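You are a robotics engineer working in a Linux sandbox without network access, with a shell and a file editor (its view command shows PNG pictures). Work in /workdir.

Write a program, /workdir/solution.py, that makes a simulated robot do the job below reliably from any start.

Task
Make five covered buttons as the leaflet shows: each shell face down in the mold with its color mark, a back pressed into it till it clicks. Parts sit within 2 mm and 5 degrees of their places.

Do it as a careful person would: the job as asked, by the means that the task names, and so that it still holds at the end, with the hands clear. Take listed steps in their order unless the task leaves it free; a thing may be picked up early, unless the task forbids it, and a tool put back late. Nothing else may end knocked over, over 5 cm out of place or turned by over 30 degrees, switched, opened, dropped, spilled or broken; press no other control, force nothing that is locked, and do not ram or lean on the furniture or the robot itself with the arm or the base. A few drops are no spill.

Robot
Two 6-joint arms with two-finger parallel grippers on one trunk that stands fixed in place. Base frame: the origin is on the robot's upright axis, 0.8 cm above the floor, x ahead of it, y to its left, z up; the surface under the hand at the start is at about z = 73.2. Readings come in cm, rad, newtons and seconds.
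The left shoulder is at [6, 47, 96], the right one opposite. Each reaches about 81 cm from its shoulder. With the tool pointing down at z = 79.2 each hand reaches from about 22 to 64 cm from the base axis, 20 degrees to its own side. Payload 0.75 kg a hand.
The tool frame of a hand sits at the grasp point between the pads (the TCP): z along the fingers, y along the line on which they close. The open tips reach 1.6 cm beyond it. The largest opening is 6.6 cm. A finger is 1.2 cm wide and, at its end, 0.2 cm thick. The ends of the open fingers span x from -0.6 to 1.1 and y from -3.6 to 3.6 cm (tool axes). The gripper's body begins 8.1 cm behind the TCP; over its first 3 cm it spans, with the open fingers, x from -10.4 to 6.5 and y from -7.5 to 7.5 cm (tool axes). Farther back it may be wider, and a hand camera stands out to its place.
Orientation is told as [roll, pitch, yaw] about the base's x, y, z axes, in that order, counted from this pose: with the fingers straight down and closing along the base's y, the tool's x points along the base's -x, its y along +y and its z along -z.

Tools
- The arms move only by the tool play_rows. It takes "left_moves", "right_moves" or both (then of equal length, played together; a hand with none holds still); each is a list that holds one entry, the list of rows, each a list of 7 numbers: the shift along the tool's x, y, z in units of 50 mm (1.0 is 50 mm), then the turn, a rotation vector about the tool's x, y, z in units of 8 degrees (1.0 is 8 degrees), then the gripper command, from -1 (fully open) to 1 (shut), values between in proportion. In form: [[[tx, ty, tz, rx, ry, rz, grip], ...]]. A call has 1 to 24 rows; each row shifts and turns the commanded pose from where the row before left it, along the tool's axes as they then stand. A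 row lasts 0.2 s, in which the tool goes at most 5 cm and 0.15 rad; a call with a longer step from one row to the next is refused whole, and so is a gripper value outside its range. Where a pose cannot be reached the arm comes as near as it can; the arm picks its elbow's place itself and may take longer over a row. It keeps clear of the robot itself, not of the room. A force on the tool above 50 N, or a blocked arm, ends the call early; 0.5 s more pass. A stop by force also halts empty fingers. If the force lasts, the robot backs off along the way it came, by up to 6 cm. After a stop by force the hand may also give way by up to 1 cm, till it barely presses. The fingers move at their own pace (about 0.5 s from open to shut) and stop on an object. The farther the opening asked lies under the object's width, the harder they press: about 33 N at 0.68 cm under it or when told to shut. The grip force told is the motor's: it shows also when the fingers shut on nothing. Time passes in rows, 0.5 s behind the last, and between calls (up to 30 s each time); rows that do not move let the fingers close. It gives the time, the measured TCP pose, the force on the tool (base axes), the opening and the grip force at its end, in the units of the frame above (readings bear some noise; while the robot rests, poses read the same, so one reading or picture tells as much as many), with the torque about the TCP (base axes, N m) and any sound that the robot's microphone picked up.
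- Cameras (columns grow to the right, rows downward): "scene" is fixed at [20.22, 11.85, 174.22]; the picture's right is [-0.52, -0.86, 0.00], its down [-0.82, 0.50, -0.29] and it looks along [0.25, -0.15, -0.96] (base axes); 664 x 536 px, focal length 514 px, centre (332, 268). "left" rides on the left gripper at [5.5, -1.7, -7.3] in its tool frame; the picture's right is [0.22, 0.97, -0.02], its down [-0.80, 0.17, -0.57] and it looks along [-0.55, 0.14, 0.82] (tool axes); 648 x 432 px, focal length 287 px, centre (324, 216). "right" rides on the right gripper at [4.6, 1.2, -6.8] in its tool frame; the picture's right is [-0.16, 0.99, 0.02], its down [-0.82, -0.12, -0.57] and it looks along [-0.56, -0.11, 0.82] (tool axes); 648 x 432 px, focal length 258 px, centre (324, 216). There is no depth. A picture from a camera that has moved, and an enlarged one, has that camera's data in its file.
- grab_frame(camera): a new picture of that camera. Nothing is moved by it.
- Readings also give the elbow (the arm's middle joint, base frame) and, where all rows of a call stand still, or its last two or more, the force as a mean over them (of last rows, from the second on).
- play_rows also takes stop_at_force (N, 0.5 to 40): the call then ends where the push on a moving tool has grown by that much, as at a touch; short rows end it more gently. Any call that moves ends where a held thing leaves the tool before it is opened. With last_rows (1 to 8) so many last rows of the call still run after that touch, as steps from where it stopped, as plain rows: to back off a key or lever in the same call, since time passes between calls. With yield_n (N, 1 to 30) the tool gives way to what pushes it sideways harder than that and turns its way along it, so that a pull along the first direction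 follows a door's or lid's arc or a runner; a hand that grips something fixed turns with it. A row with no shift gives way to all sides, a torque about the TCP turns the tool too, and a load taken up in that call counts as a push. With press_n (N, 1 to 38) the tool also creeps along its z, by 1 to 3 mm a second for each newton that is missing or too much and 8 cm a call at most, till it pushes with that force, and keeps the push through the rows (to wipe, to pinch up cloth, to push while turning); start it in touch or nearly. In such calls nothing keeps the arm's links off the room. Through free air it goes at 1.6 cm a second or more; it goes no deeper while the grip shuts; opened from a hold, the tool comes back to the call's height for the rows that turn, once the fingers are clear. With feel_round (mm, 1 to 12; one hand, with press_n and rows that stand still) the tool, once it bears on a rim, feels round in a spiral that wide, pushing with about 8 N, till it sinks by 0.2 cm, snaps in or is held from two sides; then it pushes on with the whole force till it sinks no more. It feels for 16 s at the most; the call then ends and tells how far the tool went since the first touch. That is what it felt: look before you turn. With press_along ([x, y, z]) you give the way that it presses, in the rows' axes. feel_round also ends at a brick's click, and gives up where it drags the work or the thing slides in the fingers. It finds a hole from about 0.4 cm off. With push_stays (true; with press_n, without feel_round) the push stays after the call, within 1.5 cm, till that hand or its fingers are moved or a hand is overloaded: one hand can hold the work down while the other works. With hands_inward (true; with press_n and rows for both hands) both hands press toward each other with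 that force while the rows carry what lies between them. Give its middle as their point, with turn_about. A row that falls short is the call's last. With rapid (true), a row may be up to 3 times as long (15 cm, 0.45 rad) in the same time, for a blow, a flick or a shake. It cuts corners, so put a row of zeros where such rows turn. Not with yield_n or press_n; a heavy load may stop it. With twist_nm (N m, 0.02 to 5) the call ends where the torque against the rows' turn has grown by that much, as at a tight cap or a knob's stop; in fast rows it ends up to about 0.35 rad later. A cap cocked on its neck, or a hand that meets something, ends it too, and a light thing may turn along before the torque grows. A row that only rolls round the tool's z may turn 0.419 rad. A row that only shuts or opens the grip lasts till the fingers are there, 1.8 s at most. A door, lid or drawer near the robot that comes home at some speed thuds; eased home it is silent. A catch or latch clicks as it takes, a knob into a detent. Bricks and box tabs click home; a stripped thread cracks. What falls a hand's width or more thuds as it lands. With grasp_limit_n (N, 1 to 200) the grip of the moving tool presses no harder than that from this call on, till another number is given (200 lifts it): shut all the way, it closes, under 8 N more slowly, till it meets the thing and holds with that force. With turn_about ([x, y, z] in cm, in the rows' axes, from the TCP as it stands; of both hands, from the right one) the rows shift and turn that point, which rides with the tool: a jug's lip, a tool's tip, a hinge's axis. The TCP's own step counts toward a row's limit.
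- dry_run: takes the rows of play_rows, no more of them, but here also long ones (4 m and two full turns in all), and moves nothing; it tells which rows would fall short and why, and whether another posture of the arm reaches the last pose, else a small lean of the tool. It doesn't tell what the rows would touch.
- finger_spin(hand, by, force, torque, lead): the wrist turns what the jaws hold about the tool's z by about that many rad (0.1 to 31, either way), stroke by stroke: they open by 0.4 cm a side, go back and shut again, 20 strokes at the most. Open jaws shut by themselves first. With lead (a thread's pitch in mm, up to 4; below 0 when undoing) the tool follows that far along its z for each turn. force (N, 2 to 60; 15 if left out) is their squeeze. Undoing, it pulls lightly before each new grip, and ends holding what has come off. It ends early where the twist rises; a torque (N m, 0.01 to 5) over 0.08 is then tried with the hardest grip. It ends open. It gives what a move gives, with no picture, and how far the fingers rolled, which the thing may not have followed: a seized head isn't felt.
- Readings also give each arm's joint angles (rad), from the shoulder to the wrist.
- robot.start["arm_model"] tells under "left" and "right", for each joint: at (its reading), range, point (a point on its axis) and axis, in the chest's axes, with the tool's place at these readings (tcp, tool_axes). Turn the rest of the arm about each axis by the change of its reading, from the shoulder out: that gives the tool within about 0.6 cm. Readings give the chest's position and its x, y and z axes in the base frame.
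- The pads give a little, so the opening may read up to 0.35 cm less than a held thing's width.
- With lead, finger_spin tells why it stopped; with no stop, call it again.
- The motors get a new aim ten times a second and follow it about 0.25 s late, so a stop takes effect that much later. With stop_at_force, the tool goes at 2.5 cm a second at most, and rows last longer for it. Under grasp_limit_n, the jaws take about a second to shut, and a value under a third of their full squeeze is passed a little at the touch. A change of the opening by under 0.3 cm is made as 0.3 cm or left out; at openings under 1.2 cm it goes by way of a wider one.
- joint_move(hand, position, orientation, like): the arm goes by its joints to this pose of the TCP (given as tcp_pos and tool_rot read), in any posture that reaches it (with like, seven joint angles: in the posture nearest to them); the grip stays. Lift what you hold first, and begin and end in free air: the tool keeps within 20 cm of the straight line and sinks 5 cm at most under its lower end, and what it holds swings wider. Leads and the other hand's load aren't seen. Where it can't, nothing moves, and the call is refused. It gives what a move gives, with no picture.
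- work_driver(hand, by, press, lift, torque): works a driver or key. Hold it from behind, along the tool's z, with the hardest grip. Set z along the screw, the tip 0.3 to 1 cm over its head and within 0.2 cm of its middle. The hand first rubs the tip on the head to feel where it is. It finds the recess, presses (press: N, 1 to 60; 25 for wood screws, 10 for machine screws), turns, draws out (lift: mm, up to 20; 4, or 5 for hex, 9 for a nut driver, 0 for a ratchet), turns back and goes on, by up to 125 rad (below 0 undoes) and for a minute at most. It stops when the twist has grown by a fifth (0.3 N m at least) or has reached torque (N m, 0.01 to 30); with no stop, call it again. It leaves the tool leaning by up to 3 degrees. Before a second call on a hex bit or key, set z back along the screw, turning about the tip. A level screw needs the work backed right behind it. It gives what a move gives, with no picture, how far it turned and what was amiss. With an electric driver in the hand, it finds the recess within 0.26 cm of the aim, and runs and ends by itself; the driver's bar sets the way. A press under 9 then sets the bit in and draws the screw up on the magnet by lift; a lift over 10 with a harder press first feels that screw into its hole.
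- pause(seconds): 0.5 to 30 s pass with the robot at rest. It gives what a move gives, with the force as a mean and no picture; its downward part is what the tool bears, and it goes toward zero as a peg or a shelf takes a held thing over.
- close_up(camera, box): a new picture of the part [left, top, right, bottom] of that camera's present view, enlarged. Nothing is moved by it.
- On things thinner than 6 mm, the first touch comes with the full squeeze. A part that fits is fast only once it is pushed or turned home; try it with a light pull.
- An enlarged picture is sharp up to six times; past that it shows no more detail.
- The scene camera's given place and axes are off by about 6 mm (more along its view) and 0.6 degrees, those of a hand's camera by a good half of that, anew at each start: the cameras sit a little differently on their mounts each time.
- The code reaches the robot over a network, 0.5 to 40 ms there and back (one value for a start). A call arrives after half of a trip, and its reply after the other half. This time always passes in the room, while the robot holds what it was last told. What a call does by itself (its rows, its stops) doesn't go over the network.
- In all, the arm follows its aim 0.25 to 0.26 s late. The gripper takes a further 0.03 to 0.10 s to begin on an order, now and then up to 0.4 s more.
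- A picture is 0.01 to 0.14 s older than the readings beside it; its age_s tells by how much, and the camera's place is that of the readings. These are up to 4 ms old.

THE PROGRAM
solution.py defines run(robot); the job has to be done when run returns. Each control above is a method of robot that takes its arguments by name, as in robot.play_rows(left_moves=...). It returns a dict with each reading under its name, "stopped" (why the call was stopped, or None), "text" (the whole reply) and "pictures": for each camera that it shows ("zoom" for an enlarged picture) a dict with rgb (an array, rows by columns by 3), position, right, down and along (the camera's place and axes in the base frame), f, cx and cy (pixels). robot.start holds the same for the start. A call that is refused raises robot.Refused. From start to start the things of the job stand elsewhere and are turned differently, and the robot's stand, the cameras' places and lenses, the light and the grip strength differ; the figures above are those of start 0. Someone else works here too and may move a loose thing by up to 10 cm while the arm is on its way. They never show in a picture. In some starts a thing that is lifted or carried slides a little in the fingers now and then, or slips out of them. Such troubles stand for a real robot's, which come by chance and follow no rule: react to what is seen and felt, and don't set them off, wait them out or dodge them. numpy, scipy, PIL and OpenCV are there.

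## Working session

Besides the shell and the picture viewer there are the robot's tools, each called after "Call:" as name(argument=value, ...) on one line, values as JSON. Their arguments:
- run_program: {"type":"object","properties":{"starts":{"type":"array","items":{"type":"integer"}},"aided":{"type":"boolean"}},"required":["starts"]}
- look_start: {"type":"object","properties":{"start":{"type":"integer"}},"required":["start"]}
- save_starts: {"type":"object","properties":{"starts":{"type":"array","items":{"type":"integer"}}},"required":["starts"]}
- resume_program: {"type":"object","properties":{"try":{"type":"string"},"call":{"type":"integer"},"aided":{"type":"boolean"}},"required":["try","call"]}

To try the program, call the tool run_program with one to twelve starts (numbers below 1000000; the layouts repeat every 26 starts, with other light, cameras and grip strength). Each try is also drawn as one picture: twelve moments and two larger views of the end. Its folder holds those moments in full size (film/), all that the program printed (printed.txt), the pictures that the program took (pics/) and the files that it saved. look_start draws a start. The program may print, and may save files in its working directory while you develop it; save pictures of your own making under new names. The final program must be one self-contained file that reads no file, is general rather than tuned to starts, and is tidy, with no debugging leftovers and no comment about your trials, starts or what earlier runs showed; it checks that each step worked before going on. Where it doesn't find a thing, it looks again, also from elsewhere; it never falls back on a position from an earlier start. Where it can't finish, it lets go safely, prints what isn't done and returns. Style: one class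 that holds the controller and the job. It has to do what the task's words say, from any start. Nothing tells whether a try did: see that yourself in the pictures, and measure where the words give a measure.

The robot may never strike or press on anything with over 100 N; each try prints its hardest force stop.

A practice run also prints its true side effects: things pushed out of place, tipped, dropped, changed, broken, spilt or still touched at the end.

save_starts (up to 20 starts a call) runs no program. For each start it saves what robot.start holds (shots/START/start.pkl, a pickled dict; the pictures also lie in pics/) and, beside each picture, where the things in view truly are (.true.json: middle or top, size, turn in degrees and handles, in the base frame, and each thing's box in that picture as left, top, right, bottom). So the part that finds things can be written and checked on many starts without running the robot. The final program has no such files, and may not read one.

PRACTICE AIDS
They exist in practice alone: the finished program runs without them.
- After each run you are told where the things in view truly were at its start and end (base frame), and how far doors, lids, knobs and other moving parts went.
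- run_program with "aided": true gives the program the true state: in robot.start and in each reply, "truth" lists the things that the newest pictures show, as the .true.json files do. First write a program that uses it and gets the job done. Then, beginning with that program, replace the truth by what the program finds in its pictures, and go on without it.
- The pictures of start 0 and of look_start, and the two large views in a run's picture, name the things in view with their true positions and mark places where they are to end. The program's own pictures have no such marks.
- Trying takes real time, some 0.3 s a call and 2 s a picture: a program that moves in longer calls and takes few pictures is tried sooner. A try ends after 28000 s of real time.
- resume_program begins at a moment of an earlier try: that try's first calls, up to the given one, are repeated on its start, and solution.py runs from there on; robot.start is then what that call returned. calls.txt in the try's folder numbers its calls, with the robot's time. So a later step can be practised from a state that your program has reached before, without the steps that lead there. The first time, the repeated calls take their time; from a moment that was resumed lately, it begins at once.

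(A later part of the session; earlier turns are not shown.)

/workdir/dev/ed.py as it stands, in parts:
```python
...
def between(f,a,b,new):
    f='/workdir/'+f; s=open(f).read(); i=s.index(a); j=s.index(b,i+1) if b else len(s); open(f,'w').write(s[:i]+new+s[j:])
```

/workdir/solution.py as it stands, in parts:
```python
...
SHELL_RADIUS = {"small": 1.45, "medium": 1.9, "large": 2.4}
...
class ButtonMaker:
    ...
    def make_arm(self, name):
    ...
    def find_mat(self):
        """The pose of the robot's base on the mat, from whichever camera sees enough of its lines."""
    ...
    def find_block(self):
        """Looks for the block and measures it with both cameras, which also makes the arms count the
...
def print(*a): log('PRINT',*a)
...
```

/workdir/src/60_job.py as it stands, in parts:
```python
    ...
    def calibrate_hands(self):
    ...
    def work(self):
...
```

```bash
cd /workdir && cat src/45_search.py src/50_plan.py
```

```text
    # ------------------------------------------------------------------ finding the things

    def make_part(self, kind, size):
        r = SHELL_RADIUS[size]
        if kind == "shell":
            body, detail = shell_rings(r), pleats_shape(r)
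            rings = np.vstack([body, ring(0.62 * r, -SHELL_DEPTH)])
            turns, foot, top = np.arange(3) * 2 * np.pi / 39, SHELL_HEIGHT, 0
        else:
            r -= 0.3
            rings, body, detail = back_rings(r), back_rings(r), shank_shape()
            turns, foot, top = np.arange(10) * np.pi / 10, DISC_HEIGHT, SHANK[2]
        rings, body, detail = (placed(shape, scale=self.scale) for shape in (rings, body, detail))
        return Record(kind=kind, size=size, pose=None, colour=None, turns=turns, rings=rings, body=body, detail=detail,
                      shape=np.vstack([body, detail]), radius=r * self.scale, foot=foot * self.scale, top=top * self.scale)

    def mold_pose(self, mold):
        return self.block @ pose((0, mold.along * self.scale, 0))

    def seat(self, mold, kind):
        """Where a shell or a back ends up."""
        height = SHELL_HEIGHT - MOLD_DEPTH - (kind == "back") * (SHELL_DEPTH - DISC_HEIGHT)
        return raised(self.mold_pose(mold), height * self.scale)

    def mold_shape(self, mold):
        radius = SHELL_RADIUS[mold.size]
        if not mold.shell:
            return placed(mold_rings(radius), scale=self.scale)
        content = mold.back or mold.shell
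        return np.vstack([placed(ring(radius + MOLD_WALL, -0.03), scale=self.scale),
                          placed(content.body, inverse(self.mold_pose(mold)) @ self.seat(mold, content.kind))])

    def fit_block(self, views, T, doubt):
        shape = np.vstack([placed(self.mold_shape(mold), pose((0, mold.along * self.scale, 0))) for mold in self.molds])
        T = pose((*T[:2, 3], MOLD_TOP * self.scale)) @ spin(yaw_of(T))
        reach = doubt * views[-1].f / (views[-1].pose[2, 3] + 3)
        return self.fit(views, shape, T, [doubt, doubt, doubt, 1e-4, 1e-4, doubt / 10], reach)

    def spot_block(self, view, scales):
        """The row of rings in a picture that is most like the molds: its pose and scale, or None."""
        top, rings = self.top_view(view), []
        for (size, radius), scale in product(SHELL_RADIUS.items(), scales):
            below = pose((*view.pose[:2, 3], MOLD_TOP * scale))
            matches = self.matches(top, ring((radius + MOLD_WALL) * scale, 0), below, 0.1)
            rings += [(size, T[:3, 3], score) for T, score in matches[:6] if score > 0.4]
        rows, own = [(None, 1.3)], [[(at, score) for size, at, score in rings if size == m.size] for m in self.molds]
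        for (a, mine), (b, others) in combinations(zip(self.molds, own), 2):
            for (first, _), (second, _) in product(mine, others):
                left = (first - second) / (a.along - b.along)
                if min(scales) - 0.04 < norm(left) < max(scales) + 0.04 and left @ self.base[:3, 1] > 0:
                    middle = first - a.along * left
                    score = sum(max([score - norm(at - middle - mold.along * left) ** 2 for at, score in seen] + [0])
                                for mold, seen in zip(self.molds, own))
                    rows.append(((pose(middle) @ spin(np.arctan2(-left[0], left[1])), norm(left)), score))
        return best_of(rows)[0]

    def track_block(self, arm, mold=None):
        """Renews the block's pose from the hand's camera, finest about a mold. Gives the picture, or None."""
        view = self.look(arm)
        T, share = self.fit_block([view], self.block, 0.25)
        if share < SURE:
            row = self.spot_block(view, [self.scale])
            T, share = best_of([(T, share), self.fit_block([view], row[0] if row else T, 0.4)])
        if mold and share > 0.5 * SURE:
            close = self.zoom(arm, view, apply(T, (0, mold.along * self.scale, 0)), 4.5)
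            T, share = self.fit_block([view, close], T, 0.08)[0], max(share, self.fit_block([close], T, 0.08)[1])
        if share < 0.7 * SURE:
            return None
        self.block = T
        return view

    def survey(self, arms, near):
        """Takes the cameras from one viewpoint over the table to the next, the nearest to a pose first."""
        nearest = min(arms, key=lambda arm: apart(self.base @ pose(arm.points[1]), near))
        places = [(nearest, pose(near[:3, 3]) @ spin(yaw_of(self.home)))]
        places += [(arm, self.home @ pose((x, arm.side * y, 0)) @ spin(arm.side * np.radians(yaw)))
                   for arm in arms for x, y, yaw in VIEWPOINTS]
        for arm, place in sorted(places, key=lambda entry: apart(entry[1], near)):
            arm.opening = OPEN
            if self.face(arm, place @ pose((-4, 0, 1.5 - place[2, 3])), 26):
                yield arm

    def face(self, arm, place, distance):
        """Takes the hand's camera to where it shows a place clear of the fingers. False if it cannot."""
        sight = DOWN @ pose(-apply(arm.eye @ pose(turn=(arm.half_view - 0.2, 0, 0)), distance * UP))
        hands = np.array([place @ spin(yaw) @ pose(turn=(0, -pitch, 0)) @ sight
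                          for yaw, pitch in product(np.linspace(-1.4, 1.4, 15), np.linspace(-0.2, 0.7, 10))])
        cost = self.strain(arm, hands) + 8 * hands[:, 2, 2] - 4 * hands[:, :3, 1] @ place[:3, 1]
        if cost.min() < np.inf:
            self.travel(arm, hands[cost.argmin()])
        return cost.min() < np.inf

    def find_block(self):
        """Looks for the block and measures it with both cameras, which also makes the arms count the
        mat's cells alike."""
        self.home = self.base @ pose((50, 0, MAT_HEIGHT + MOLD_TOP))
        for arm in self.survey(self.arms, self.home @ pose((0, 3, 0))):
            row = self.spot_block(self.look(arm), [0.93, 1.0, 1.07])
            if row is None:
                continue
            self.block, self.scale = row
            other = self.other(arm)
            theirs, own = self.measure_block(other), self.measure_block(arm)
            if theirs is not None and own is not None and apart(own, self.block) < 1 and abs(theirs[2, 3] / own[2, 3] - 1) < 0.01:
                other.error[6:8] += CELL * np.round(gap(theirs, own)[:2] / CELL)
                self.block, self.home, self.scale = own, own, (theirs[2, 3] + own[2, 3]) / 2 / MOLD_TOP
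                return
        raise Mishap("the mold block is not to be found")

    def measure_block(self, arm):
        """Looks at the arm's half of the block, for the things' scale and the marks. Gives its pose, or None."""
        middle = (-1.5, arm.side * MOLDS[0][1] / 2, 0)
        self.face(arm, self.block @ pose(middle), 23)
        view = self.look(arm)
        T = (self.spot_block(view, [self.scale]) or [self.block])[0]
        close, eye = self.zoom(arm, view, apply(T, middle), 7), view.pose[:3, 3]
        for views, doubt in (([view], 0.5), ([view], 0.3), ([view, close], 0.2), ([view, close], 0.1)):
            T, share = best_of(self.fit_block(views, T, doubt) for _ in range(3))
            growth = eye[2] / (eye[2] - T[2, 3] + MOLD_TOP * self.scale)
            T, self.scale = pose((growth - 1) * (T[:3, 3] - eye)) @ T, self.scale * growth
        for mold in self.molds:
            if mold.along * arm.side >= 0:
                mold.mark = self.colour(view, apply(T, ring(0.3, 0)[:, 0] + (MARK + (0, mold.along, 0)) * self.scale))
        return T if share > 0.8 * SURE else None

    def refind_block(self):
        for arm in self.survey([arm for arm in self.arms if not arm.load], self.block):
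            if self.track_block(arm):
                return
        raise Mishap("the mold block is not to be found")

    @staticmethod
    def colour(view, points):
        """The hue at these points, as a unit vector."""
        samples = cv2.remap(view.rgb, project(view, points)[None].astype(np.float32), None, cv2.INTER_LINEAR,
                            borderMode=cv2.BORDER_REPLICATE)
        light = np.median(np.log(samples[0] + 10.0), axis=0)
        return unit(light - light.mean())

    def suits(self, part, mold, kind):
        if part.kind != kind or part.size != mold.size:
            return False
        return kind == "back" or mold is max((m for m in self.molds if m.size == mold.size), key=lambda m: m.mark @ part.colour)

    def missing(self, kind):
        """The sizes of the shells or backs that are still needed and whose place is not known."""
        needed = Counter(mold.size for mold in self.molds if not getattr(mold, kind))
        return list(needed - Counter(part.size for part in self.loose if part.kind == kind))

    def blobs(self, view):
        """A top view that is bright where something small stands out from plain ground."""
        top = self.top_view(view, 350, 0.2)
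        odd = np.abs(np.log((top.rgb + 15.0) / (cv2.medianBlur(top.rgb, 45) + 15.0))).max(axis=2)
        odd = np.minimum(cv2.blur(odd, (2, 2)) / 0.3, 1) * top.seen
        solid = cv2.morphologyEx(odd, cv2.MORPH_OPEN, cv2.getStructuringElement(cv2.MORPH_ELLIPSE, (7, 7)))
        around = cv2.GaussianBlur(solid, (0, 0), 20) / (cv2.GaussianBlur(top.seen, (0, 0), 20) + 0.01)
        return cv2.resize(cv2.GaussianBlur(solid, (0, 0), 4) - around, None, fx=2, fy=2)

    def scan(self, arm, kind):
        """Adds the missing shells or backs that the hand's camera shows to the loose parts."""
        view, guesses, tried = self.look(arm), [], []
        top, blobs = self.top_view(view), self.blobs(view)
        for size in self.missing(kind):
            part = self.make_part(kind, size)
            below = pose((*view.pose[:2, 3], 2.3 if kind == "shell" else 1.0))
            for lean in LEANS:
                if lean[1, 2] < 1e-6 and not 0 < tilt_of(lean) < 0.4:
                    for T, score in self.matches(top, part.rings, below @ lean, 0.1):
                        cell = tuple(project(top, T[:3, 3])[::-1].astype(int))
                        stray = self.disturbed and self.over_block(along_sight(view, T, MOLD_TOP))
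                        guesses.append((score * (0.45 * top.seen[cell] if stray else blobs[cell]), pose(T[:3, 3])))
        for score, T in sorted(guesses, key=lambda guess: -guess[0]):
            if score < 0.15 or len(tried) > 7 or not self.missing(kind):
                break
            known = [(part.pose, part.radius) for part in self.loose] + [(place, 1.8) for place in tried]
            known += [(self.mold_pose(mold), 2) for mold in self.molds if getattr(mold, kind) or not self.disturbed]
            if all(apart(along_sight(view, T, place[2, 3]), place) > radius for place, radius in known):
                tried.append(T)
                self.identify(self.zoom(arm, view, T[:3, 3], 3.2), kind, T)

    def over_block(self, T):
        return np.all(np.abs(apply(inverse(self.block), T[:3, 3]) / self.scale - BLOCK_MIDDLE)[:2] < BLOCK_HALF)

    def identify(self, view, kind, T):
        """Adds the missing part that shows about pose T, if there is one, to the loose parts."""
        if self.over_block(along_sight(view, T, MOLD_TOP)):
            T = along_sight(view, T, 3.3 if kind == "shell" else 2.8)
        parts = [self.make_part(kind, size) for size in self.missing(kind)]
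        for leans, needed in ((LEANS[:1], SURE + 0.12), (LEANS, SURE)):
            (part, found), share = best_of(((part, found), share) for part in parts
                                           for found, share in [self.recognise(view, part, T, 1.5, 1.0, leans, part.turns)])
            if share > needed:
                part.pose, part.colour = found, self.colour(view, apply(found, ring(part.radius - 0.2, -0.05)[:, 0]))
                if not self.is_drawing(view, part) and all(apart(other.pose, found) > 1.5 for other in self.loose):
                    self.loose.append(part)
                return

    def is_drawing(self, view, part):
        """Whether a supposed part is a picture on the leaflet: behind the block, amid thin dark lines."""
        light = cv2.GaussianBlur(view.rgb.mean(axis=2), (0, 0), 1) + 15
        ink = cv2.morphologyEx(light, cv2.MORPH_CLOSE, np.ones((7, 7))) > 1.3 * light
        radii = norm(np.dstack(np.indices(ink.shape)[::-1]) - project(view, part.pose[:3, 3]))
        radii *= norm(part.pose[:3, 3] - view.pose[:3, 3]) / (view.f * part.radius)
        return (inverse(self.home) @ part.pose)[0, 3] > 12 and ink[(radii > 1.2) & (radii < 3)].mean() > 0.015

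    def sight(self, arm, wide, part, within, leans=LEANS, turns=None):
        """The true pose of a part that is expected at its pose, turned like that as far as it looks the same; or None."""
        T, turns = part.pose, turns or part.turns
        view = self.zoom(arm, wide, T[:3, 3], part.radius + 0.4 + within / 2)
        found, share = self.recognise(view, part, T, within, within / 3, leans[:1], turns)
        if share < SURE + 0.15:
            leaning = self.recognise(view, part, T, within, within / 3, leans, turns)
            found, share = leaning if leaning[1] > share + 0.05 else (found, share)
        expected = norm(gap(found, T)[:3]) < 0.3 and found[:3, 2] @ T[:3, 2] > 0.997
        if share < SURE - 0.12 * expected:
            return None
        turn = yaw_of(inverse(found) @ T)
        return found @ spin(turn if part.kind == "shell" else np.pi * round(turn / np.pi))

    # ------------------------------------------------------------------ planning

    def grasps(self, part):
        """Ways to hold a part: the hand's pose in the part's frame before and after the fingers have shut
        on it, the width held, and a cost. A back turns to suit fingers that come askew."""
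        found = []
        for pitch, shallow in product(np.radians(np.arange(-35, 51, 5)), (0, 1)):
            lean, dip = pose(turn=(0, -pitch, 0)) @ DOWN, 0.5 * abs(np.sin(pitch))
            cost = ((pitch - 0.1) / 0.5) ** 2 + 3 * shallow
            if part.kind == "shell":
                held = pose((0.55 * np.sin(pitch), 0, dip - 0.5 * self.scale + 0.2 * shallow)) @ lean
                found += [(turn @ held, turn @ held, 2 * part.radius, cost) for turn in SPINS]
                continue
            for k, skew, roll in [(1, 0, 0), (3, 0, 0), *product((0, 2), (-0.5, -0.25, 0, 0.25, 0.5), (-0.25, 0, 0.25))]:
                tips = spin(k * np.pi / 2) @ pose((0.3 * np.sin(pitch), 0, 0.25 + 0.8 * dip + 0.25 * shallow))
                found.append((tips @ spin(skew) @ pose(turn=(roll, 0, 0)) @ lean, tips @ lean,
                              SHANK[1 - k % 2] * self.scale, cost + 1 + 12 * abs(skew) + 30 * abs(roll) + END_GRIP * (k % 2)))
        return [np.array(column) for column in zip(*found)]

    def strain(self, arm, hands, margin=0.04):
        """How awkward each hand pose is for the arm; infinite where it is out of reach."""
        q, room = self.postures(arm, hands)
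        above = self.postures(arm, raised(hands, 5))[1]
        trunk = apply(inverse(self.base), hands[..., :3, 3] - 21.6 * hands[..., :3, 2])[..., 0] - TRUNK_FRONT
        cost = (np.maximum(0.3 - room, 0) / 0.15) ** 2 + (np.maximum(5 - trunk, 0) / 3) ** 2 + (q[..., 3] / 1.5) ** 2 + (q[..., 5] / 3) ** 2
        return np.where((room > margin) & (above > margin - 0.04) & (trunk > 30 * margin - 1), cost, np.inf)

    def obstacles(self, but=None):
        """Upright boxes with round corners, as pose of the top's middle, half sides and corner radius."""
        found = [(self.block @ pose(BLOCK_MIDDLE * self.scale), BLOCK_HALF * self.scale, 0)]
        parts = [(part, part.pose) for part in self.loose if part is not but]
        for mold in self.molds:
            found.append((self.mold_pose(mold), 0, (SHELL_RADIUS[mold.size] + MOLD_WALL) * self.scale))
            parts += [(part, self.seat(mold, part.kind)) for part in (mold.shell, mold.back) if part]
        for part, T in parts:
            found += [(raised(pose(T[:3, 3]), part.radius * np.sin(tilt_of(T))), 0, part.radius),
                      (pose(apply(T, UP * part.top)), 0, 0.7)]
        return found

    def crowding(self, arm, hands, widths, but):
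        """A cost for each hand pose that comes near the things or the table; infinite where it touches them."""
        fingers = np.array([finger_corners(side, 0, length)[1, 1] for side in (-1, 1) for length in (0, 1, 2, 3.5)]).reshape(-1, 3)
        body = [(x, side * y, -9.7) for x, y in ((6.5, 3), (2, 7.5), (-2, 7.5), (-10.4, 3.5)) for side in (-1, 1)]
        points = np.vstack([fingers, body, arm.eye[:3, 3] + (1.5, 0, 0.5)])
        spread = np.outer(np.sign(points[:, 1]) * (points[:, 2] > -5), (0, 0.5, 0))
        margin = np.where(points[:, 2] > -5, 0, 1.3)
        points = (points + spread * (widths + 0.8)[:, None, None]) @ hands[:, :3, :3].transpose(0, 2, 1) + hands[:, None, :3, 3]
        clear = points[..., 2]
        for T, half, radius in self.obstacles(but):
            local = apply(inverse(T), points)
            clear = np.minimum(clear, np.maximum(norm(np.maximum(np.abs(local[..., :2]) - half, 0)) - radius - 0.1, local[..., 2]))
        clear = (clear - margin).min(axis=1)
        return np.where(clear > 0, (np.maximum(0.4 - clear, 0) / 0.25) ** 2, np.inf)

    def costs(self, arm, hands, widths, but=None, margin=0.04):
        cost = self.strain(arm, hands, margin)
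        fair = np.isfinite(cost)
        cost[fair] += self.crowding(arm, hands[fair], np.broadcast_to(widths, cost.shape)[fair], but)
        return cost

    def plan(self, part, T, goal):
        """The best arm and grasp to take a part from pose T to one of a goal's poses."""
        best = Record(cost=np.inf)
        before, after, widths, cost = self.grasps(part)
        for arm in self.arms:
            take = cost + self.costs(arm, T @ before, widths, part)
            few = np.argsort(take)[:400]
            total = take[few] + goal.costs[:, None] + self.costs(arm, raised(goal.poses, 0.2)[:, None] @ after[few], widths[few], part, goal.margin)
            choice = few[total.min(axis=0).argmin()]
            if total.min() < best.cost:
                best = Record(cost=total.min(), arm=arm, before=before[choice], after=after[choice], width=widths[choice])
        return best

    def seat_goal(self, mold, kind):
        """A part's poses in its seat. A shank is to run along the block, as on the leaflet, unless that keeps failing."""
        askew = np.abs(SPINS[:, 0, 0]) * (kind == "back")
        return Record(poses=self.seat(mold, kind) @ SPINS, costs=ASKEW * (askew > 0.01) * (self.mishaps < 5) + 5 * askew,
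                      margin=0.04 if kind == "shell" else 0.08)

    def rest_goal(self, part, mold, spot):
        """A part's poses at a spot on the mat, with the cost of going on from there to its seat."""
        poses, onward = raised(spot, part.foot) @ SPINS[::2], self.seat_goal(mold, part.kind)
        costs = [self.plan(part, T, onward).cost for T in poses[:1 if part.kind == "shell" else len(poses) // 2]]
        return Record(poses=poses, costs=np.resize(np.minimum(costs, 3 * ASKEW), len(poses)), margin=0.04)

    def spots(self, part):
        """Free spots on the mat between the boards, those first that both arms reach best."""
        found = []
        for x, y in sorted(product(range(29, 58, 2), range(-12, 13, 3)), key=lambda at: np.hypot(at[0], 50 + abs(at[1]))):
            spot = pose(apply(self.base, (x, y, MAT_HEIGHT)))
            ahead, aside, _ = apply(inverse(self.home), spot[:3, 3])
            clear = min(norm(np.maximum(np.abs(apply(inverse(T), spot[:3, 3])[:2]) - half, 0)) - radius
                        for T, half, radius in self.obstacles(part))
            if clear > part.radius + 3 and (ahead < -13 or abs(aside) < 10) and all(apart(spot, T) > 5 for T in found + self.bad_spots):
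                found.append(spot)
        return found[:4]

    def route(self, part, mold):
        """A plan for a part's next move: to its seat, or to a spot from which the other hand or grasp gets there."""
        best = self.plan(part, part.pose, self.seat_goal(mold, part.kind))
        best.rest = None
        for spot in self.spots(part):
            if best.cost > (ASKEW if best.rest else 2 * DETOUR):
                rest = self.rest_goal(part, mold, spot)
                plan = self.plan(part, part.pose, rest)
                plan.cost, plan.rest = plan.cost + DETOUR, rest
                best = min(best, plan, key=lambda way: way.cost)
        if best.cost == np.inf:
            raise Mishap(f"a {part.size} {part.kind} lies out of reach")
        return best

    def release_pose(self, arm, goal):
        """The best hand pose that brings the held part to a goal."""
        load = arm.load
        upright = pose(load.held[:3, 3]) @ spin(yaw_of(load.held @ inverse(load.planned))) @ pose(turn=turn_of(load.planned))
        grasps = np.array([spin(turn) @ held for held in (load.held, upright) for turn in (0, -0.035, 0.035)])
        hands = goal.poses[:, None] @ grasps
        cost = self.costs(arm, raised(hands, 0.45), load.width, load.part, goal.margin - 0.03) + goal.costs[:, None]
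        cost += [2 * norm(gap(grasp, load.held)[3:] / 0.035) ** 2 for grasp in grasps]
        if not cost.min() < load.worst:
            raise Mishap(f"a {load.part.size} {load.part.kind} cannot be put down as it is held")
        return hands.reshape(-1, 4, 4)[cost.argmin()]

    def lookout(self, arm, hand, part):
        """A pose above this hand pose from which the camera has the whole part in view."""
        back = unit((hand @ arm.eye)[:3, 1] * (-1, -1, 0))
        above = raised(hand, 3.2 + 3 * abs(hand[2, 1]))
        for _ in range(14):
            _, down, along = apply(inverse(above @ arm.eye), part.pose[:3, 3] + (part.radius + 0.8) * back)
            if np.arctan2(-down, along) < arm.half_view or self.strain(arm, pose(back / 2) @ above, 0) == np.inf:
                break
            above = pose(back / 2) @ above
        while self.crowding(arm, raised(above, -1.2)[None], np.array([OPEN]), part)[0] == np.inf:
            above = raised(above, 0.5)
        return above
```

```bash
cd /workdir && cat src/30_mat.py src/40_fit.py dev/tail.py dev/sum.py dev/seg.sh dev/ed.py
```

```text
    # ------------------------------------------------------------------ cameras and the mat

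    @staticmethod
    def as_view(picture):
        axes = np.stack([picture["right"], picture["down"], picture["along"]], axis=1)
        return Record(rgb=np.asarray(picture["rgb"]), pose=pose(picture["position"], turn_of(axes)),
                      f=picture["f"], centre=np.array([picture["cx"], picture["cy"]]) - 0.5,
                      hidden=None, slopes=None, fields={})

    @staticmethod
    def mat_lines(view):
        """Points on light, straight lines on green: their rays, line planes and weights."""
        red, green, blue = cv2.split(cv2.GaussianBlur(view.rgb.astype(np.float32), (0, 0), 2))
        mat = (green > 1.1 * red + 2) & (green > 0.8 * blue) & (green > 30)
        mat = cv2.erode(mat.astype(np.uint8), np.ones((5, 5)), borderValue=0) > 0
        light = np.log(view.rgb.mean(axis=2, dtype=np.float32) + 15)
        gx, gy, xx, xy, yy = (ndimage.gaussian_filter(light, 1.4, order=order)[mat]
                              for order in ((0, 1), (1, 0), (0, 2), (1, 1), (2, 0)))
        spread = np.hypot((xx - yy) / 2, xy)
        bold = spread - (xx + yy) / 2
        across = np.exp(0.5j * np.arctan2(-2 * xy, yy - xx))
        offset = (gx * across.real + gy * across.imag) / np.maximum(bold, 1e-9)
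        ridge = (bold > 0.006) & (np.abs(2 * spread - bold) < 0.4 * bold) & (np.abs(offset) < 0.65)
        mat[mat] = ridge
        piece = ndimage.label(mat, np.ones((3, 3)))[0][mat] - 1
        length = np.bincount(piece)[piece]

        def piece_mean(z):
            return (np.bincount(piece, z.real) + 1j * np.bincount(piece, z.imag))[piece] / length

        rows, columns = np.nonzero(mat)
        spot = columns - view.centre[0] + 1j * (rows - view.centre[1]) + (offset * across)[ridge]
        arm = spot - piece_mean(spot)
        along = piece_mean(arm ** 2)
        rays = np.stack([spot.real, spot.imag, np.full(len(spot), view.f)], axis=1) / view.f
        angle = np.angle(along) / 2
        planes = unit(np.cross(rays, np.stack([np.cos(angle), np.sin(angle), 0 * angle], axis=1)))
        keep = (length >= 8) & (piece_mean(arm * arm.conj()).real - np.abs(along) < 0.3)
        keep &= unit(rays) @ view.pose[2, :3] < -0.2
        return rays[keep], planes[keep], np.minimum(length[keep], 40) / 40

    def register(self, view, lines, turn_doubt, height_doubt):
        """The camera's pose by the mat's lines, starting from view.pose; None if they do not tell it."""
        rays, planes, weight = lines
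        if len(rays) < 200:
            return None
        T = view.pose
        for width in np.geomspace(max(2 * turn_doubt, 0.02), 0.01, 7):
            normals = planes @ T[:3, :3].T
            axis = (np.abs(normals[:, 0]) < np.abs(normals[:, 1])).astype(int)
            run = np.eye(3)[1 - axis]
            slant = (normals * run).sum(axis=1)
            if turn_doubt > 0.012:
                T = nudged(T, np.r_[0, 0, 0, robust_step(np.cross(normals, run), slant, weight, width)])
        rays, axis, weight = (values[np.abs(slant) < 0.06] for values in (rays, axis, weight))
        if np.bincount(axis, minlength=2).min() < 60:
            return None
        across = np.eye(3)[axis]
        sight = rays @ T[:3, :3].T
        slope = (sight * across).sum(axis=1) / -sight[:, 2]
        heights = T[2, 3] + np.linspace(-1, 1, 301) * min(0.3 + 3 * height_doubt, 0.25 * T[2, 3])
        beats = np.stack([np.exp(2j * np.pi / CELL * np.outer(heights, slope[axis == a][::3])).sum(axis=1)
                          for a in (0, 1)], axis=1)
        best = np.abs(beats).sum(axis=1).argmax()
        phase = -np.angle(beats[best]) / (2 * np.pi) * CELL
        T = pose(np.r_[(phase - T[:2, 3] + CELL / 2) % CELL - CELL / 2, heights[best] - T[2, 3]]) @ T
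        for width in (3, 2, 2, 1, 0.6, 0.6):
            sight = rays @ T[:3, :3].T
            outward, foot = (sight * across).sum(axis=1), T[axis, 3]
            number = np.round((foot - outward / sight[:, 2] * T[2, 3]) / CELL)
            normals = across * T[2, 3] + np.outer(number * CELL - foot, UP)
            pixels = view.f / norm((normals @ T[:3, :3])[:, :2])
            miss = (normals * sight).sum(axis=1) * pixels
            J = np.hstack([np.outer(outward, UP) - across * sight[:, 2:], np.cross(sight, normals)])
            T = nudged(T, robust_step(J * pixels[:, None], miss, weight, width))
        good = np.abs(miss) < 0.7
        if good.mean() < 0.6 or min(len(set(number[good & (axis == a)])) for a in (0, 1)) < 3:
            return None
        return T

    def find_mat(self):
        """The pose of the robot's base on the mat, from whichever camera sees enough of its lines."""
        for name in ("scene", "left", "right"):
            view = self.as_view(self.robot.start["pictures"][name])
            told, lines = view.pose, self.mat_lines(view)
            normals = lines[1] @ told[:3, :3].T
            yaw = np.angle(np.sum(lines[2] * np.exp(4j * np.arctan2(normals[:, 1], normals[:, 0])))) / 4
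            for turn, turn_doubt in product((0, .01, -.01, .02, -.02), (0.01 if name == "scene" else 0.08,)):
                view.pose = raised(spin(turn - yaw) @ told, -MAT_HEIGHT)
                found = self.register(view, lines, turn_doubt, 1.3)
                if found is not None:
                    base = spin(yaw_of(found @ inverse(told)))
                    return pose(np.r_[(found - base @ told)[:2, 3], -MAT_HEIGHT]) @ base
        raise Mishap("the cutting mat is not in view")

    def calibrate(self, arm, view):
        """Registers a hand picture to the mat and updates the arm's error from it (Kalman filter)."""
        q = self.joints(arm, view.pose @ inverse(arm.mount))
        travel = min(norm(q - arm.seen_at), 1.0) + 0.01
        doubt = arm.doubt + travel * np.diag([.002] * 6 + [.06] * 3 + [0] * 6) ** 2
        before = arm.error

        def camera(error):
            arm.error = error
            return self.true_forward(arm, q)[0] @ arm.eye

        def linearised(error):
            others = [camera(error + 1e-4 * e) for e in np.eye(15)]
            T = camera(error)
            return T, np.array([gap(T, other) for other in others]).T / 1e-4

        view.pose, H = linearised(before)
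        noise = np.diag([.01] * 3 + [.0006] * 3) ** 2
        spread = np.sqrt(np.diag(H @ doubt @ H.T + noise))
        found = self.register(view, self.mat_lines(view), spread[3:].max(), spread[2])
        view.sure = found is not None and bool(np.all(np.abs(gap(view.pose, found)) < 5 * spread + ([.1] * 3 + [.004] * 3)))
        if view.sure:
            for _ in range(3):
                T, H = linearised(arm.error)
                gain = doubt @ H.T @ inverse(H @ doubt @ H.T + noise)
                arm.error = before + gain @ (gap(T, found) + H @ (arm.error - before))
            arm.doubt, arm.seen_at, view.pose = doubt - gain @ H @ doubt, q, found

    def look(self, arm):
        """A picture from the hand's camera, with its true pose."""
        view = self.as_view(self.robot.grab_frame(camera=arm.name)["pictures"][arm.name])
        self.calibrate(arm, view)
        self.mask_fingers(arm, view)
        return view

    def zoom(self, arm, wide, centre, radius):
        """An enlarged picture of a ball about the centre; the arm still stands as for the wide picture."""
        size = np.array(wide.rgb.shape[1::-1])
        outline = project(wide, centre + radius * unit(np.array(list(product((-1.0, 0, 1), repeat=3)))))
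        span = np.round(size * np.clip((np.ptp(outline, axis=0) / size).max(), 1 / 6, 0.8)).astype(int)
        corner = np.clip(project(wide, centre) - span / 2, 0, size - span).astype(int)
        reply = self.robot.close_up(camera=arm.name, box=np.r_[corner, corner + span].tolist())
        view = self.as_view(reply["pictures"]["zoom"])
        view.pose = self.true_forward(arm, self.joints(arm, view.pose @ inverse(arm.mount)))[0] @ arm.eye
        self.mask_fingers(arm, view)
        return view

    @staticmethod
    def top_view(view, size=700, grain=0.1):
        """The picture as a camera in the same place would take it that looks straight down."""
        top = Record(pose=pose(view.pose[:3, 3]) @ DOWN, f=view.pose[2, 3] / grain, centre=0, fields={})
        top.centre = size / 2 - project(top, apply(view.pose, 15 * UP) * (1, 1, 0))
        lens, old_lens = (np.array([[v.f, 0, v.centre[0]], [0, v.f, v.centre[1]], [0, 0, 1]]) for v in (top, view))
        warp = lens @ top.pose[:3, :3].T @ view.pose[:3, :3] @ inverse(old_lens)
        top.rgb = cv2.warpPerspective(view.rgb, warp, (size, size), flags=cv2.INTER_CUBIC, borderMode=cv2.BORDER_REPLICATE)
        top.seen = cv2.warpPerspective(1 - view.hidden, warp, (size, size)).astype(np.float32)
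        return top

    # ------------------------------------------------------------------ shapes in pictures

    def mask_fingers(self, arm, view):
        view.hidden = np.zeros(view.rgb.shape[:2], np.uint8)
        for side in (-1, 1):
            knuckle = np.array(list(product((-3, 1.5), side * (self.width(arm) / 2 + np.array([0.7, 4.2])), (-5.8, -8))))
            for solid in (finger_corners(side, self.width(arm), 6.5).reshape(-1, 3), knuckle):
                corners = project(view, apply(view.pose @ inverse(arm.eye), solid))
                cv2.fillConvexPoly(view.hidden, cv2.convexHull(corners.astype(np.int32)), 1)
        view.hidden = cv2.dilate(view.hidden, np.ones((7, 7)))

    @staticmethod
    def slopes(rgb, blur):
        """The picture's two gradients, in units of the least step that counts as an edge."""
        light = cv2.GaussianBlur(rgb.astype(np.float32), (0, 0), blur)
        level = cv2.blur(cv2.dilate(light, np.ones((7, 7))), (3, 3))
        level = 0.7 * level + 0.3 * level.mean(axis=2, keepdims=True) + 15
        gx, gy = (cv2.Sobel(light, -1, *order) / 8 / level for order in ((1, 0), (0, 1)))
        least = 0.006 + 2 * float(np.percentile(norm(gx[::5, ::5]), 35))
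        return gx / least, gy / least

    @staticmethod
    def outline(view, shape, T, framed=True):
        """The visible edge samples of a shape at pose T: their points, pixels and normals in the picture."""
        points, runs, faces = placed(shape, T).transpose(1, 0, 2)
        pixels = project(view, points)
        normals = unit(project(view, points + 0.01 * runs) - pixels)[:, ::-1] * (1, -1)
        seen = (faces * unit(view.pose[:3, 3] - points)).sum(axis=1) > 0.1
        if framed:
            seen &= np.all((pixels > 2) & (pixels < np.array(view.rgb.shape[1::-1]) - 3), axis=1)
            if view.hidden is not None:
                seen[seen] = view.hidden[tuple(pixels[seen, ::-1].astype(int).T)] == 0
        return shape[seen, 0], pixels[seen], normals[seen]

    def matches(self, view, shape, T, grain):
        """Slides the shape's outline at pose T over the picture: the best level shifts of T, with scores."""
        shrink = min(1, round(norm(T[:3, 3] - view.pose[:3, 3]) / view.f / grain, 1) + 0.05)
        if shrink not in view.fields:
            gx, gy = self.slopes(cv2.resize(view.rgb, None, fx=shrink, fy=shrink, interpolation=cv2.INTER_AREA), 0.8)
            field = ((gx + 1j * gy) ** 2).sum(axis=2)
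            view.fields[shrink] = field / (np.abs(field) + 4)
        field = view.fields[shrink]
        _, pixels, normals = self.outline(view, shape, T, framed=False)
        cells = np.round((pixels - project(view, T[:3, 3])) * shrink).astype(int)
        half = np.abs(cells).max(initial=1)
        kernel = np.zeros((2 * half + 1,) * 2, np.complex64)
        np.add.at(kernel, tuple(half + cells.T[::-1]), (normals @ (1, 1j)) ** 2 / len(cells))
        score = sum(cv2.filter2D(part(field).copy(), -1, part(kernel).copy(), borderType=cv2.BORDER_CONSTANT)
                    for part in (np.real, np.imag))
        peaks = np.argwhere(score == ndimage.maximum_filter(score, 7))
        peaks = peaks[np.argsort(-score[tuple(peaks.T)])[:12]]
        rays = np.c_[(peaks[:, ::-1] + 0.5) / shrink - 0.5 - view.centre, np.full(len(peaks), view.f)] @ view.pose[:3, :3].T
        eye = view.pose[:3, 3] - T[:3, 3]
        return [(pose(eye - ray * eye[2] / ray[2]) @ T, score[tuple(peak)]) for ray, peak in zip(rays, peaks)]

    def edge_table(self, view, shape, T, spread, span):
        """For each visible edge sample: its motion in pixels by each spread of the pose, and for each
        pixel within the span across it, the place and strength of the nearest edge in the picture."""
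        points, pixels, normals = self.outline(view, shape, T)
        if not len(points):
            return np.zeros((0, 6)), *np.zeros((2, 0, 2 * span + 1))
        if view.slopes is None:
            view.slopes = self.slopes(view.rgb, 1.0)
        motion = [((project(view, apply(T @ pose(step[:3], step[3:]), points)) - pixels) * normals).sum(axis=1)
                  for step in 1e-3 * np.diag(spread)]
        offsets = np.arange(-span, span + 1)
        across = (pixels[:, None] + offsets[:, None] * normals[:, None]).astype(np.float32)
        gx, gy = (cv2.remap(slope, across, None, cv2.INTER_LINEAR) for slope in view.slopes)
        nx, ny = normals.T[..., None, None]
        step = norm(gx * nx + gy * ny)
        clean = np.maximum(step - 2 * norm(gx * ny - gy * nx), 0)
        before, after = np.roll(step, 1, axis=1), np.roll(step, -1, axis=1)
        peak = (step > before) & (step > after) & (clean > 0.5)
        place = offsets + peak * (after - before) / np.maximum(4 * step - 2 * before - 2 * after, 1e-6)
        strength = peak * clean ** 2 / (clean ** 2 + 1)
        peak[:, 0], strength[:, [0, -1]] = True, 0
        nearest = tuple(ndimage.distance_transform_edt(~peak, (1e4, 1), False, True))
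        return 1e3 * np.array(motion).T, place[nearest], strength[nearest]

    def fit(self, views, shape, T, spread, reach=8):
        """Fits a shape to pictures from pose T, which may be off by the spread (shifts and turns in its
        own axes) and by reach pixels. Gives the pose, and the share of its edges that are there."""
        spread, moved, share = np.array(spread, float), np.zeros(6), 0.0
        for reach, starts in ((reach, 60), (reach / 3 + 1, 30), (1, 1)):
            span = int(3 * reach + 5)
            J, place, strength = map(np.vstack, zip(*(self.edge_table(v, shape, T, spread, span) for v in views)))
            if len(J) < 30:
                return T, 0.0
            squares, rows = (J[:, :, None] * J[:, None]).reshape(-1, 36), np.arange(len(J))
            scatter = np.linalg.cholesky(inverse(np.eye(6) + J.T @ J / len(J) / reach ** 2))
            x = self.random.normal(size=(starts, 6)) @ scatter.T * np.linspace(0, 1.2, starts)[:, None] ** 0.5
            for width in np.r_[np.geomspace(1 + reach / 2, 1.2, 9), 1.2, 1.2]:
                shift = x @ J.T
                cells = np.clip(np.round(shift).astype(int) + span, 0, 2 * span)
                miss = place[rows, cells] - shift
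                weight = strength[rows, cells] / (1 + (miss / width) ** 4)
                pull = (weight * miss) @ J / (2 * width) ** 2 - x - moved
                normal = (weight @ squares).reshape(-1, 6, 6) / (2 * width) ** 2 + np.eye(6)
                x = x + np.linalg.solve(normal, pull[..., None])[..., 0]
            best = np.argmax(weight.mean(axis=1) - 0.004 * norm(x + moved) ** 2)
            step, moved, share = x[best] * spread, moved + x[best], weight[best].mean()
            T = T @ pose(step[:3], step[3:])
        return T, share

    def evidence(self, view, part, T):
        """How well both the rings and the finer detail of a part show at pose T, from 0 to 1."""
        shares = []
        for shape, fewest in ((part.body, 70), (part.detail, 14)):
            _, place, strength = self.edge_table(view, shape, T, np.ones(6), 5)
            shares.append(np.sum(strength[:, 5] / (1 + (place[:, 5] / 1.5) ** 4)) / max(len(place), fewest))
        return np.sqrt(np.prod(shares))

    def recognise(self, view, part, T, within, doubt, leans, turns):
        """Finds a part within so many cm of pose T, leaning from it by one of the leans and turned by one of the turns."""
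        toward = view.pose[:3, 3] - T[:3, 3]
        facing = [T] + [T @ lean for lean in leans[1:] if (T @ lean)[:3, 2] @ unit(toward) > 0.4]
        guesses = [match for start in facing
                   for match in [m for m in self.matches(view, part.rings, start, 0.05) if apart(m[0], T) < within][:3]]
        guesses = [guess for guess, score in sorted(guesses, key=lambda match: -match[1])[:6] if score > 0.3]
        spread = [doubt] * 3 + [0.12 if len(leans) > 1 else 0.03] * 2 + [turns[1] if len(turns) > 1 else 0.02]
        reach, fits = 1 + 0.06 * view.f / norm(toward), []
        for guess in guesses + [T]:
            found, _ = best_of(self.fit([view], part.shape, guess @ spin(turn), spread, reach) for turn in np.resize(turns, max(3, len(turns))))
            fits.append((found, self.evidence(view, part, found)))
            if fits[-1][1] > SURE + 0.15:
                break
        return best_of(fits)

    def calibrate_fingers(self, arm, views):
        """Finds where the camera sits against the fingertips, from pictures of the open hand."""
        views = [Record(**{**vars(view), "pose": arm.eye, "hidden": None}) for view in views]
        shape, spread = fingers_shape(self.width(arm)), [.4] * 3 + [.004] * 3
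        tips, _ = best_of(self.fit(views[:-1], shape, np.eye(4), spread, 10) for _ in range(4))
        tips, share = self.fit(views, shape, tips, spread, 2)
        arm.eye = inverse(tips) @ arm.eye
        return share


import pickle, time, traceback
np.set_printoptions(precision=2, suppress=True, linewidth=170)
_f = open("log.txt", "w") if __name__ != "lib" else None
def log(*a):
    if _f is None: return print(*a)
    _f.write(" ".join(f"{x:.2f}" if isinstance(x, (float, np.floating)) else str(x) for x in a) + "\n"); _f.flush()
def ori(p, yaw=0, pitch=0, roll=0):
    return pose(p) @ spin(np.radians(yaw)) @ pose(turn=(0, -np.radians(pitch), 0)) @ pose(turn=(np.radians(roll), 0, 0)) @ DOWN
def show(T): return f"{T[:3,3]} yaw {np.degrees(yaw_of(T)):.1f} tilt {np.degrees(tilt_of(T)):.1f}"
class Tap:
    def __init__(s, robot): s._r = robot; s.n = 0; s.start = robot.start; s.Refused = robot.Refused; s.truth = robot.start.get("truth")
    def __getattr__(s, name):
        def f(**k):
            r = getattr(s._r, name)(**k); s.n += 1
            s.truth = r.get("truth", s.truth)
            extra = [l for l in r["text"].split("\n") if name == "play_rows" and l.split(":")[0] not in s.start and "allow" not in l and "mean force" not in l and "stops so far" not in l]
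            if r["stopped"] or extra: log("  !! call", s.n, r["stopped"], [e for e in extra if e != r["stopped"]])
            return r
        return f
class Logged(ButtonMaker):
    def __init__(s, robot):
        s.views = {}
        super().__init__(Tap(robot))
    def keep(s, arm, v):
        v.n = s.robot.n
        s.views[v.n] = dict(pose=v.pose.copy(), f=v.f, centre=v.centre, arm=arm.name, width=s.width(arm), eye=arm.eye.copy(), truth=s.robot.truth)
    def look(s, arm):
        pred = s.hand(arm) @ arm.eye
        v = super().look(arm); s.keep(arm, v); g = gap(pred, v.pose)
        if not v.sure or norm(g[:3]) > .12: log("  look", v.n, arm.name, "sure", v.sure, g[:3], np.degrees(g[3:]))
        return v
    def zoom(s, arm, wide, c, r):
        v = super().zoom(arm, wide, c, r)
        s.keep(arm, v)
        return v
    def dump(s): pickle.dump(dict(views=s.views, base=s.base, arms=s.arms, start={k: v for k, v in s.robot.start.items()}), open("views.pkl", "wb"))
import sys,re
for d in sys.argv[1:]:
    out=[]
    for l in open(d+'/log.txt'):
        l=re.sub(' +',' ',l.strip())
        if l.startswith('complete'): w=l.split(); out.append(f'\n {w[1][2:]} {w[-2][4:]}{w[-1][0]}')
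        elif l.startswith('scan'): out.append('scan')
        elif l.startswith('refind') or l.startswith('pull'): out.append(l.split()[0].upper()+l.split()[1])
        elif l.startswith('route'):
            m=re.search(r'plan\((\w)\w+ (\S+) w(\S+) pitch(\S+) skew(\S+) .*rest=(\w)',l); out.append(f"{m[1]}{float(m[2]):.0f}p{m[4]}"+(f'k{m[5]}' if m[5]!='0' else '')+('E' if 1<float(m[3])<1.6 else '')+('>' if m[6]=='T' else ''))
        elif l.startswith('PRINT'): out.append('['+l[6:].replace('Trying again: ','')[:50]+']')
        elif 'sure False' in l: out.append('?')
        elif l.startswith('!!') and 'snap' not in l: out.append(l[:85])
        elif l.startswith('END') or 'Error' in l or 'Mishap:' in l: out.append('\n '+l)
        elif l.startswith('SEATED'):
            m=re.search(r'\[(.*)\] yaw (\S+) tilt (\S+)',l); v=[float(x) for x in m[1].split()]
            if max(map(abs,v))>.12 or float(m[3])>0 or ('back' in l and abs(abs(float(m[2]))-90)>3): out.append(f'S{v} {m[2]} t{m[3]}')
    s=' '.join(out); s=re.sub(r'\n (?=[^\n]{0,32}\n)','| ',s)
    print('==',d,s)
# seg.sh run from to
python3 - "$@" <<'P'
import sys,re,glob
d=glob.glob('/workdir/runs/*'+sys.argv[1])[-1] if '_' in sys.argv[1] else sorted(glob.glob('/workdir/runs/*_start'+sys.argv[1]))[-1]
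a,b=map(int,sys.argv[2:4]); n=0
for l in open(d+'/log.txt'):
    m=re.search(r'(?:n=|rec v|^\s+[a-z_]+ |call )(\d+)\b',l)
    if m: n=int(m[1])
    if a<=n<=b and 'sure True' not in l and not (len(sys.argv)>4 and re.search(sys.argv[4],l)): print(re.sub(r'(?<=[\s\[-])0\.','.',re.sub(' +',' ',l.strip())).replace(' tilt ',' t').replace(' yaw ',' y')[:260])
P
def sub(f,a,b):
    f='/workdir/'+f; s=open(f).read(); assert s.count(a)==1,(f,a,s.count(a)); open(f,'w').write(s.replace(a,b))
def between(f,a,b,new):
    f='/workdir/'+f; s=open(f).read(); i=s.index(a); j=s.index(b,i+1) if b else len(s); open(f,'w').write(s[:i]+new+s[j:])
```

```bash
cd /workdir && python3 dev/sum.py runs/022_*
```

```text
== runs/022_start0 | 32 11.2s scan l1p5 ? 
 71 -11.2s l4p40 S[0.02, -0.09, 0.14] 88.0 t13.6 r4p15 
 136 11.2b scan scan scan r6p5> l1p5 | 225 -11.2b r2p20 | 264 6.2s l1p5 | 292 -6.2s l3p25 
 320 6.2b r9p15> [the fingers missed a medium back] r11p20k14> [the fingers missed a medium back] r11p20k14> l1p5 | 424 -6.2b r3p-20 | 467 0.0s l2p15 | 503 0.0b r5p35 
 END 0.9971 [[27.9, 9.0, 2.9]] [(True, True), (True, True), (True, True), (True, True), (True, True)]
== runs/022_start29 | 32 11.2s scan scan l1p5 | 71 -11.2s l4p35 
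 101 11.2b scan scan scan r24p-25k32> l1p5 | 206 -11.2b r1p10 | 240 6.2s l1p5 
 269 -6.2s l2p20 S[0.36, 0.26, 0.17] -73.9 t14.2 r4p15 S[-0.16, 0.23, 0.14] -75.6 t7.8 l4p30 | 353 6.2b r6p-0> l1p5 | 423 -6.2b r2p15 
 466 0.0s l2p10 S[-0.34, -0.28, 0.1] -15.7 t6.9 l4p10 
 525 0.0b r4p30 REFIND_BLOCKn=549 REFIND_BLOCKn=556 REFIND_BLOCKn=563 REFIND_BLOCKn=570 [the mold does not show clearly] l1p10 
 END 1.0045 [[28.2, 9.0, 2.9]] [(True, True), (True, True), (True, True), (True, True), (True, True)]
== runs/022_start3 | 32 11.2s scan l1p5 | 68 -11.2s l4p35 
 102 11.2b scan scan scan r24p30k32> l1p5 | 201 -11.2b r1p10 | 235 6.2s l1p5 | 269 -6.2s l2p20 | 297 6.2b r6p-0> l1p5 | 360 -6.2b r2p20 | 392 0.0s l2p10 | 421 0.0b r4p30 
 END 1.0046 [[28.2, 9.0, 2.9]] [(True, True), (True, True), (True, True), (True, True), (True, True)]
== runs/022_start59 | 64 11.2s scan l2p15 | 103 -11.2s l6p15> r2p20 
 155 11.2b scan scan scan r7p5> l2p15 | 242 -11.2b r3p25 | 279 6.2s l2p20 | 307 -6.2s l6p45 | 338 6.2b r28p45k32> l4p20 
 409 -6.2b scan scan scan scan r7p35 !! call 431 None ['right hand out of reach, approached as far as the arm can: row 2 ( [the right arm was stopped: None] r7p35 ? REFIND_BLOCKn=454 REFIND_BLOCKn=462 | 515 0.0s l3p30 | 548 0.0b r15p5> l10p45 
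 END 0.9336 [[26.1, 8.4, 2.7]] [(True, True), (True, True), (True, True), (True, True), (True, True)]
== runs/022_start68 | 32 11.2s scan l2p10 | 69 -11.2s l6p15> r2p10 
 125 11.2b scan scan scan r7p5> l2p15 | 206 -11.2b r2p10 | 252 6.2s l2p20 | 281 -6.2s l5p45 
 311 6.2b r8p5> !! call 335 None ["right hand out of reach, approached as far as the arm can: row 1 ( l3p25 | 382 -6.2b r2p20 | 432 0.0s l3p35 | 464 0.0b r5p35 
 END 1.0506 [[29.4, 9.5, 3.0]] [(True, True), (True, True), (True, True), (True, True), (True, True)]
== runs/022_start8 | 32 11.2s scan scan l2p20 | 77 -11.2s l6p20> r2p5 | 132 11.2b scan scan scan r4p35 | 191 -11.2b r1p-5 | 224 6.2s l2p25 | 251 -6.2s l7p50 | 277 6.2b r2p20 | 314 -6.2b r1p-0 | 352 0.0s l5p40 
 384 0.0b r1p5 S[-0.08, -0.09, 0.07] 86.7 t0.0 
 END 1.0160 [[28.5, 9.2, 2.9]] [(True, True), (True, True), (True, True), (True, True), (True, True)]
```

```bash
cd /workdir && cat > /tmp/e.py <<'E'
import sys; sys.path.insert(0,'/workdir/dev')
from ed import *
between('src/60_job.py','    def work(self):',None,'''    def work(self):
        self.base = self.find_mat()
        self.arms = [self.make_arm("left"), self.make_arm("right")]
        self.calibrate_hands()
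        self.find_block()
        for size, kind in product(SHELL_RADIUS, ("shell", "back")):
            for mold in self.molds:
                if mold.size == size and (kind == "shell" or mold.shell):
                    self.attempt(self.complete, mold, kind)

    def attempt(self, step, *arguments):
        try:
            step(*arguments)
        except (Mishap, self.robot.Refused) as mishap:
            print("Giving up:", mishap)

    def finish(self):
        """Puts down what is still held, takes the hands clear and tells what is not done."""
        for arm in self.arms:
            if arm.load:
                self.attempt(self.drop_off, arm)
        for arm in self.arms:
            self.attempt(self.park, arm)
        for mold in self.molds:
            if not mold.back:
                print(f"Not done: a {mold.size} button lacks its {'back' if mold.shell else 'shell and its back'}.")
        if all(mold.back for mold in self.molds):
            print("All five buttons are made.")
''')
open('/workdir/src/90_run.py','w').write('''

def run(robot):
    maker = ButtonMaker(robot)
    maker.attempt(maker.work)
    maker.finish()
''')
E
python3 /tmp/e.py; cat src/*.py > solution.py; python3 -m py_compile solution.py; sh dev/seg.sh 29 525 610 'settle|grip' | cut -c1-200 | head -70
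```

```text
rec v525 large shell 1 ([45.48 -2.69 3.32] y-107.2 t.1 .89) true [44.95 -2.4 ] d4.8 y144 t0
SEATED large shell mold0.0 [-.05 .03 -.06] y-104.8 t.0
complete n=525 t=577 cpu=134 mold0.0 back
take n=525 t=577 cpu=134 large back mold0.0
route 525 large back mold0.0 -> plan(right 3.8 w0.5 pitch30 skew0 z0.45 rest=False)
rec v531 large back 1 ([ 58.68 -34.07 1.29] y134.4 t.1 .76) true [ 58.15 -33.79] d4.2 y-46 t0
press_back n=545 t=598 cpu=135 right mold0.0
fit_block 548 (v548) .25 -> ([45.51 -2.78 2.95] y-.7 t.0 .34)
spot_block 548 v548 (1.00) -> None
fit_block 548 (v548) .40 -> ([45.51 -2.78 2.95] y-.7 t.0 .34)
fit_block 549 (v548 v549) .08 -> ([45.51 -2.77 2.95] y-.8 t.0 .32)
fit_block 549 (v549) .08 -> ([45.49 -2.72 2.9 ] y-.8 t.0 .30)
refind_block n=549 t=604 cpu=135
fit_block 552 (v552) .25 -> ([45.5 -2.75 3.01] y-.4 t.0 .62)
fit_block 555 (v555) .25 -> ([45.52 -2.77 2.92] y-.5 t.0 .31)
spot_block 555 v555 (1.00) -> None
fit_block 555 (v555) .40 -> ([45.52 -2.77 2.92] y-.6 t.0 .31)
fit_block 556 (v555 v556) .08 -> ([45.52 -2.76 2.93] y-.6 t.0 .28)
fit_block 556 (v556) .08 -> ([45.5 -2.71 2.91] y-.7 t.0 .28)
refind_block n=556 t=617 cpu=136
fit_block 559 (v559) .25 -> ([45.5 -2.75 3.01] y-.4 t.0 .62)
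fit_block 562 (v562) .25 -> ([45.51 -2.76 2.93] y-.6 t.0 .32)
spot_block 562 v562 (1.00) -> None
fit_block 562 (v562) .40 -> ([45.51 -2.77 2.93] y-.6 t.0 .32)
fit_block 563 (v562 v563) .08 -> ([45.5 -2.77 2.94] y-.7 t.0 .31)
fit_block 563 (v563) .08 -> ([45.5 -2.77 2.94] y-.8 t.0 .31)
refind_block n=563 t=630 cpu=137
fit_block 566 (v566) .25 -> ([45.5 -2.75 3.02] y-.4 t.0 .63)
fit_block 569 (v569) .25 -> ([45.51 -2.78 2.95] y-.6 t.0 .33)
spot_block 569 v569 (1.00) -> None
fit_block 569 (v569) .40 -> ([45.51 -2.79 2.96] y-.7 t.0 .33)
fit_block 570 (v569 v570) .08 -> ([45.5 -2.79 2.94] y-.7 t.0 .31)
fit_block 570 (v570) .08 -> ([45.5 -2.79 2.94] y-.8 t.0 .30)
refind_block n=570 t=643 cpu=138
fit_block 573 (v573) .25 -> ([45.5 -2.75 3.01] y-.4 t.0 .62)
PRINT Trying again: the mold does not show clearly
rec v575 large back 1 ([ 21.36 -38.44 7.44] y-142.6 t28.2 .40) true [ 20.97 -38.06] d4.2 y38 t28
rec v575 large back 9 ([ 21.36 -38.44 7.45] y-142.6 t28.2 .40) true [ 20.97 -38.06] d4.2 y38 t28
held [-.02 -.01 -.1 ] [ .78 .13 -.45]
set_down n=575 t=650 cpu=140 right .
rec v580 large back 1 ([28.87 -4.26 2.82] y-59.3 t.9 .70) true [28.31 -3.93] d4.2 y121 t1
held [-.03 -.07 -.08] [ .44 .3 -.79]
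rec v588 large back 1 ([28.64 -4.07 .34] y119.8 t.2 .76) true [28.13 -3.71] d4.2 y119 t0
take n=588 t=665 cpu=141 large back mold0.0
route 588 large back mold0.0 -> plan(left 1.1 w0.5 pitch10 skew0 z0.32 rest=False)
rec v594 large back 1 ([28.61 -4.02 .35] y-60.2 t.2 .75) true [28.13 -3.71] d4.2 y119 t0
press_back n=602 t=682 cpu=142 left mold0.0
fit_block 605 (v605) .25 -> ([45.51 -2.75 2.88] y-.9 t.0 .48)
spot_block 605 v605 (1.00) -> ([45.59 -2.57 2.91] y-.9 t.0 .98)
fit_block 605 (v605) .40 -> ([45.51 -2.75 2.88] y-.9 t.0 .48)
fit_block 606 (v605 v606) .08 -> ([45.52 -2.73 2.89] y-.9 t.0 .42)
fit_block 606 (v606) .08 -> ([45.51 -2.72 2.9 ] y-1.0 t.0 .37)
rec v607 large back 1 ([45.84 -2.59 6.96] y-90.3 t.4 .82) true [45.26 -2.34] d4.2 y89 t0
held [.05 .06 .07] [ .41 .1 -.07]
```

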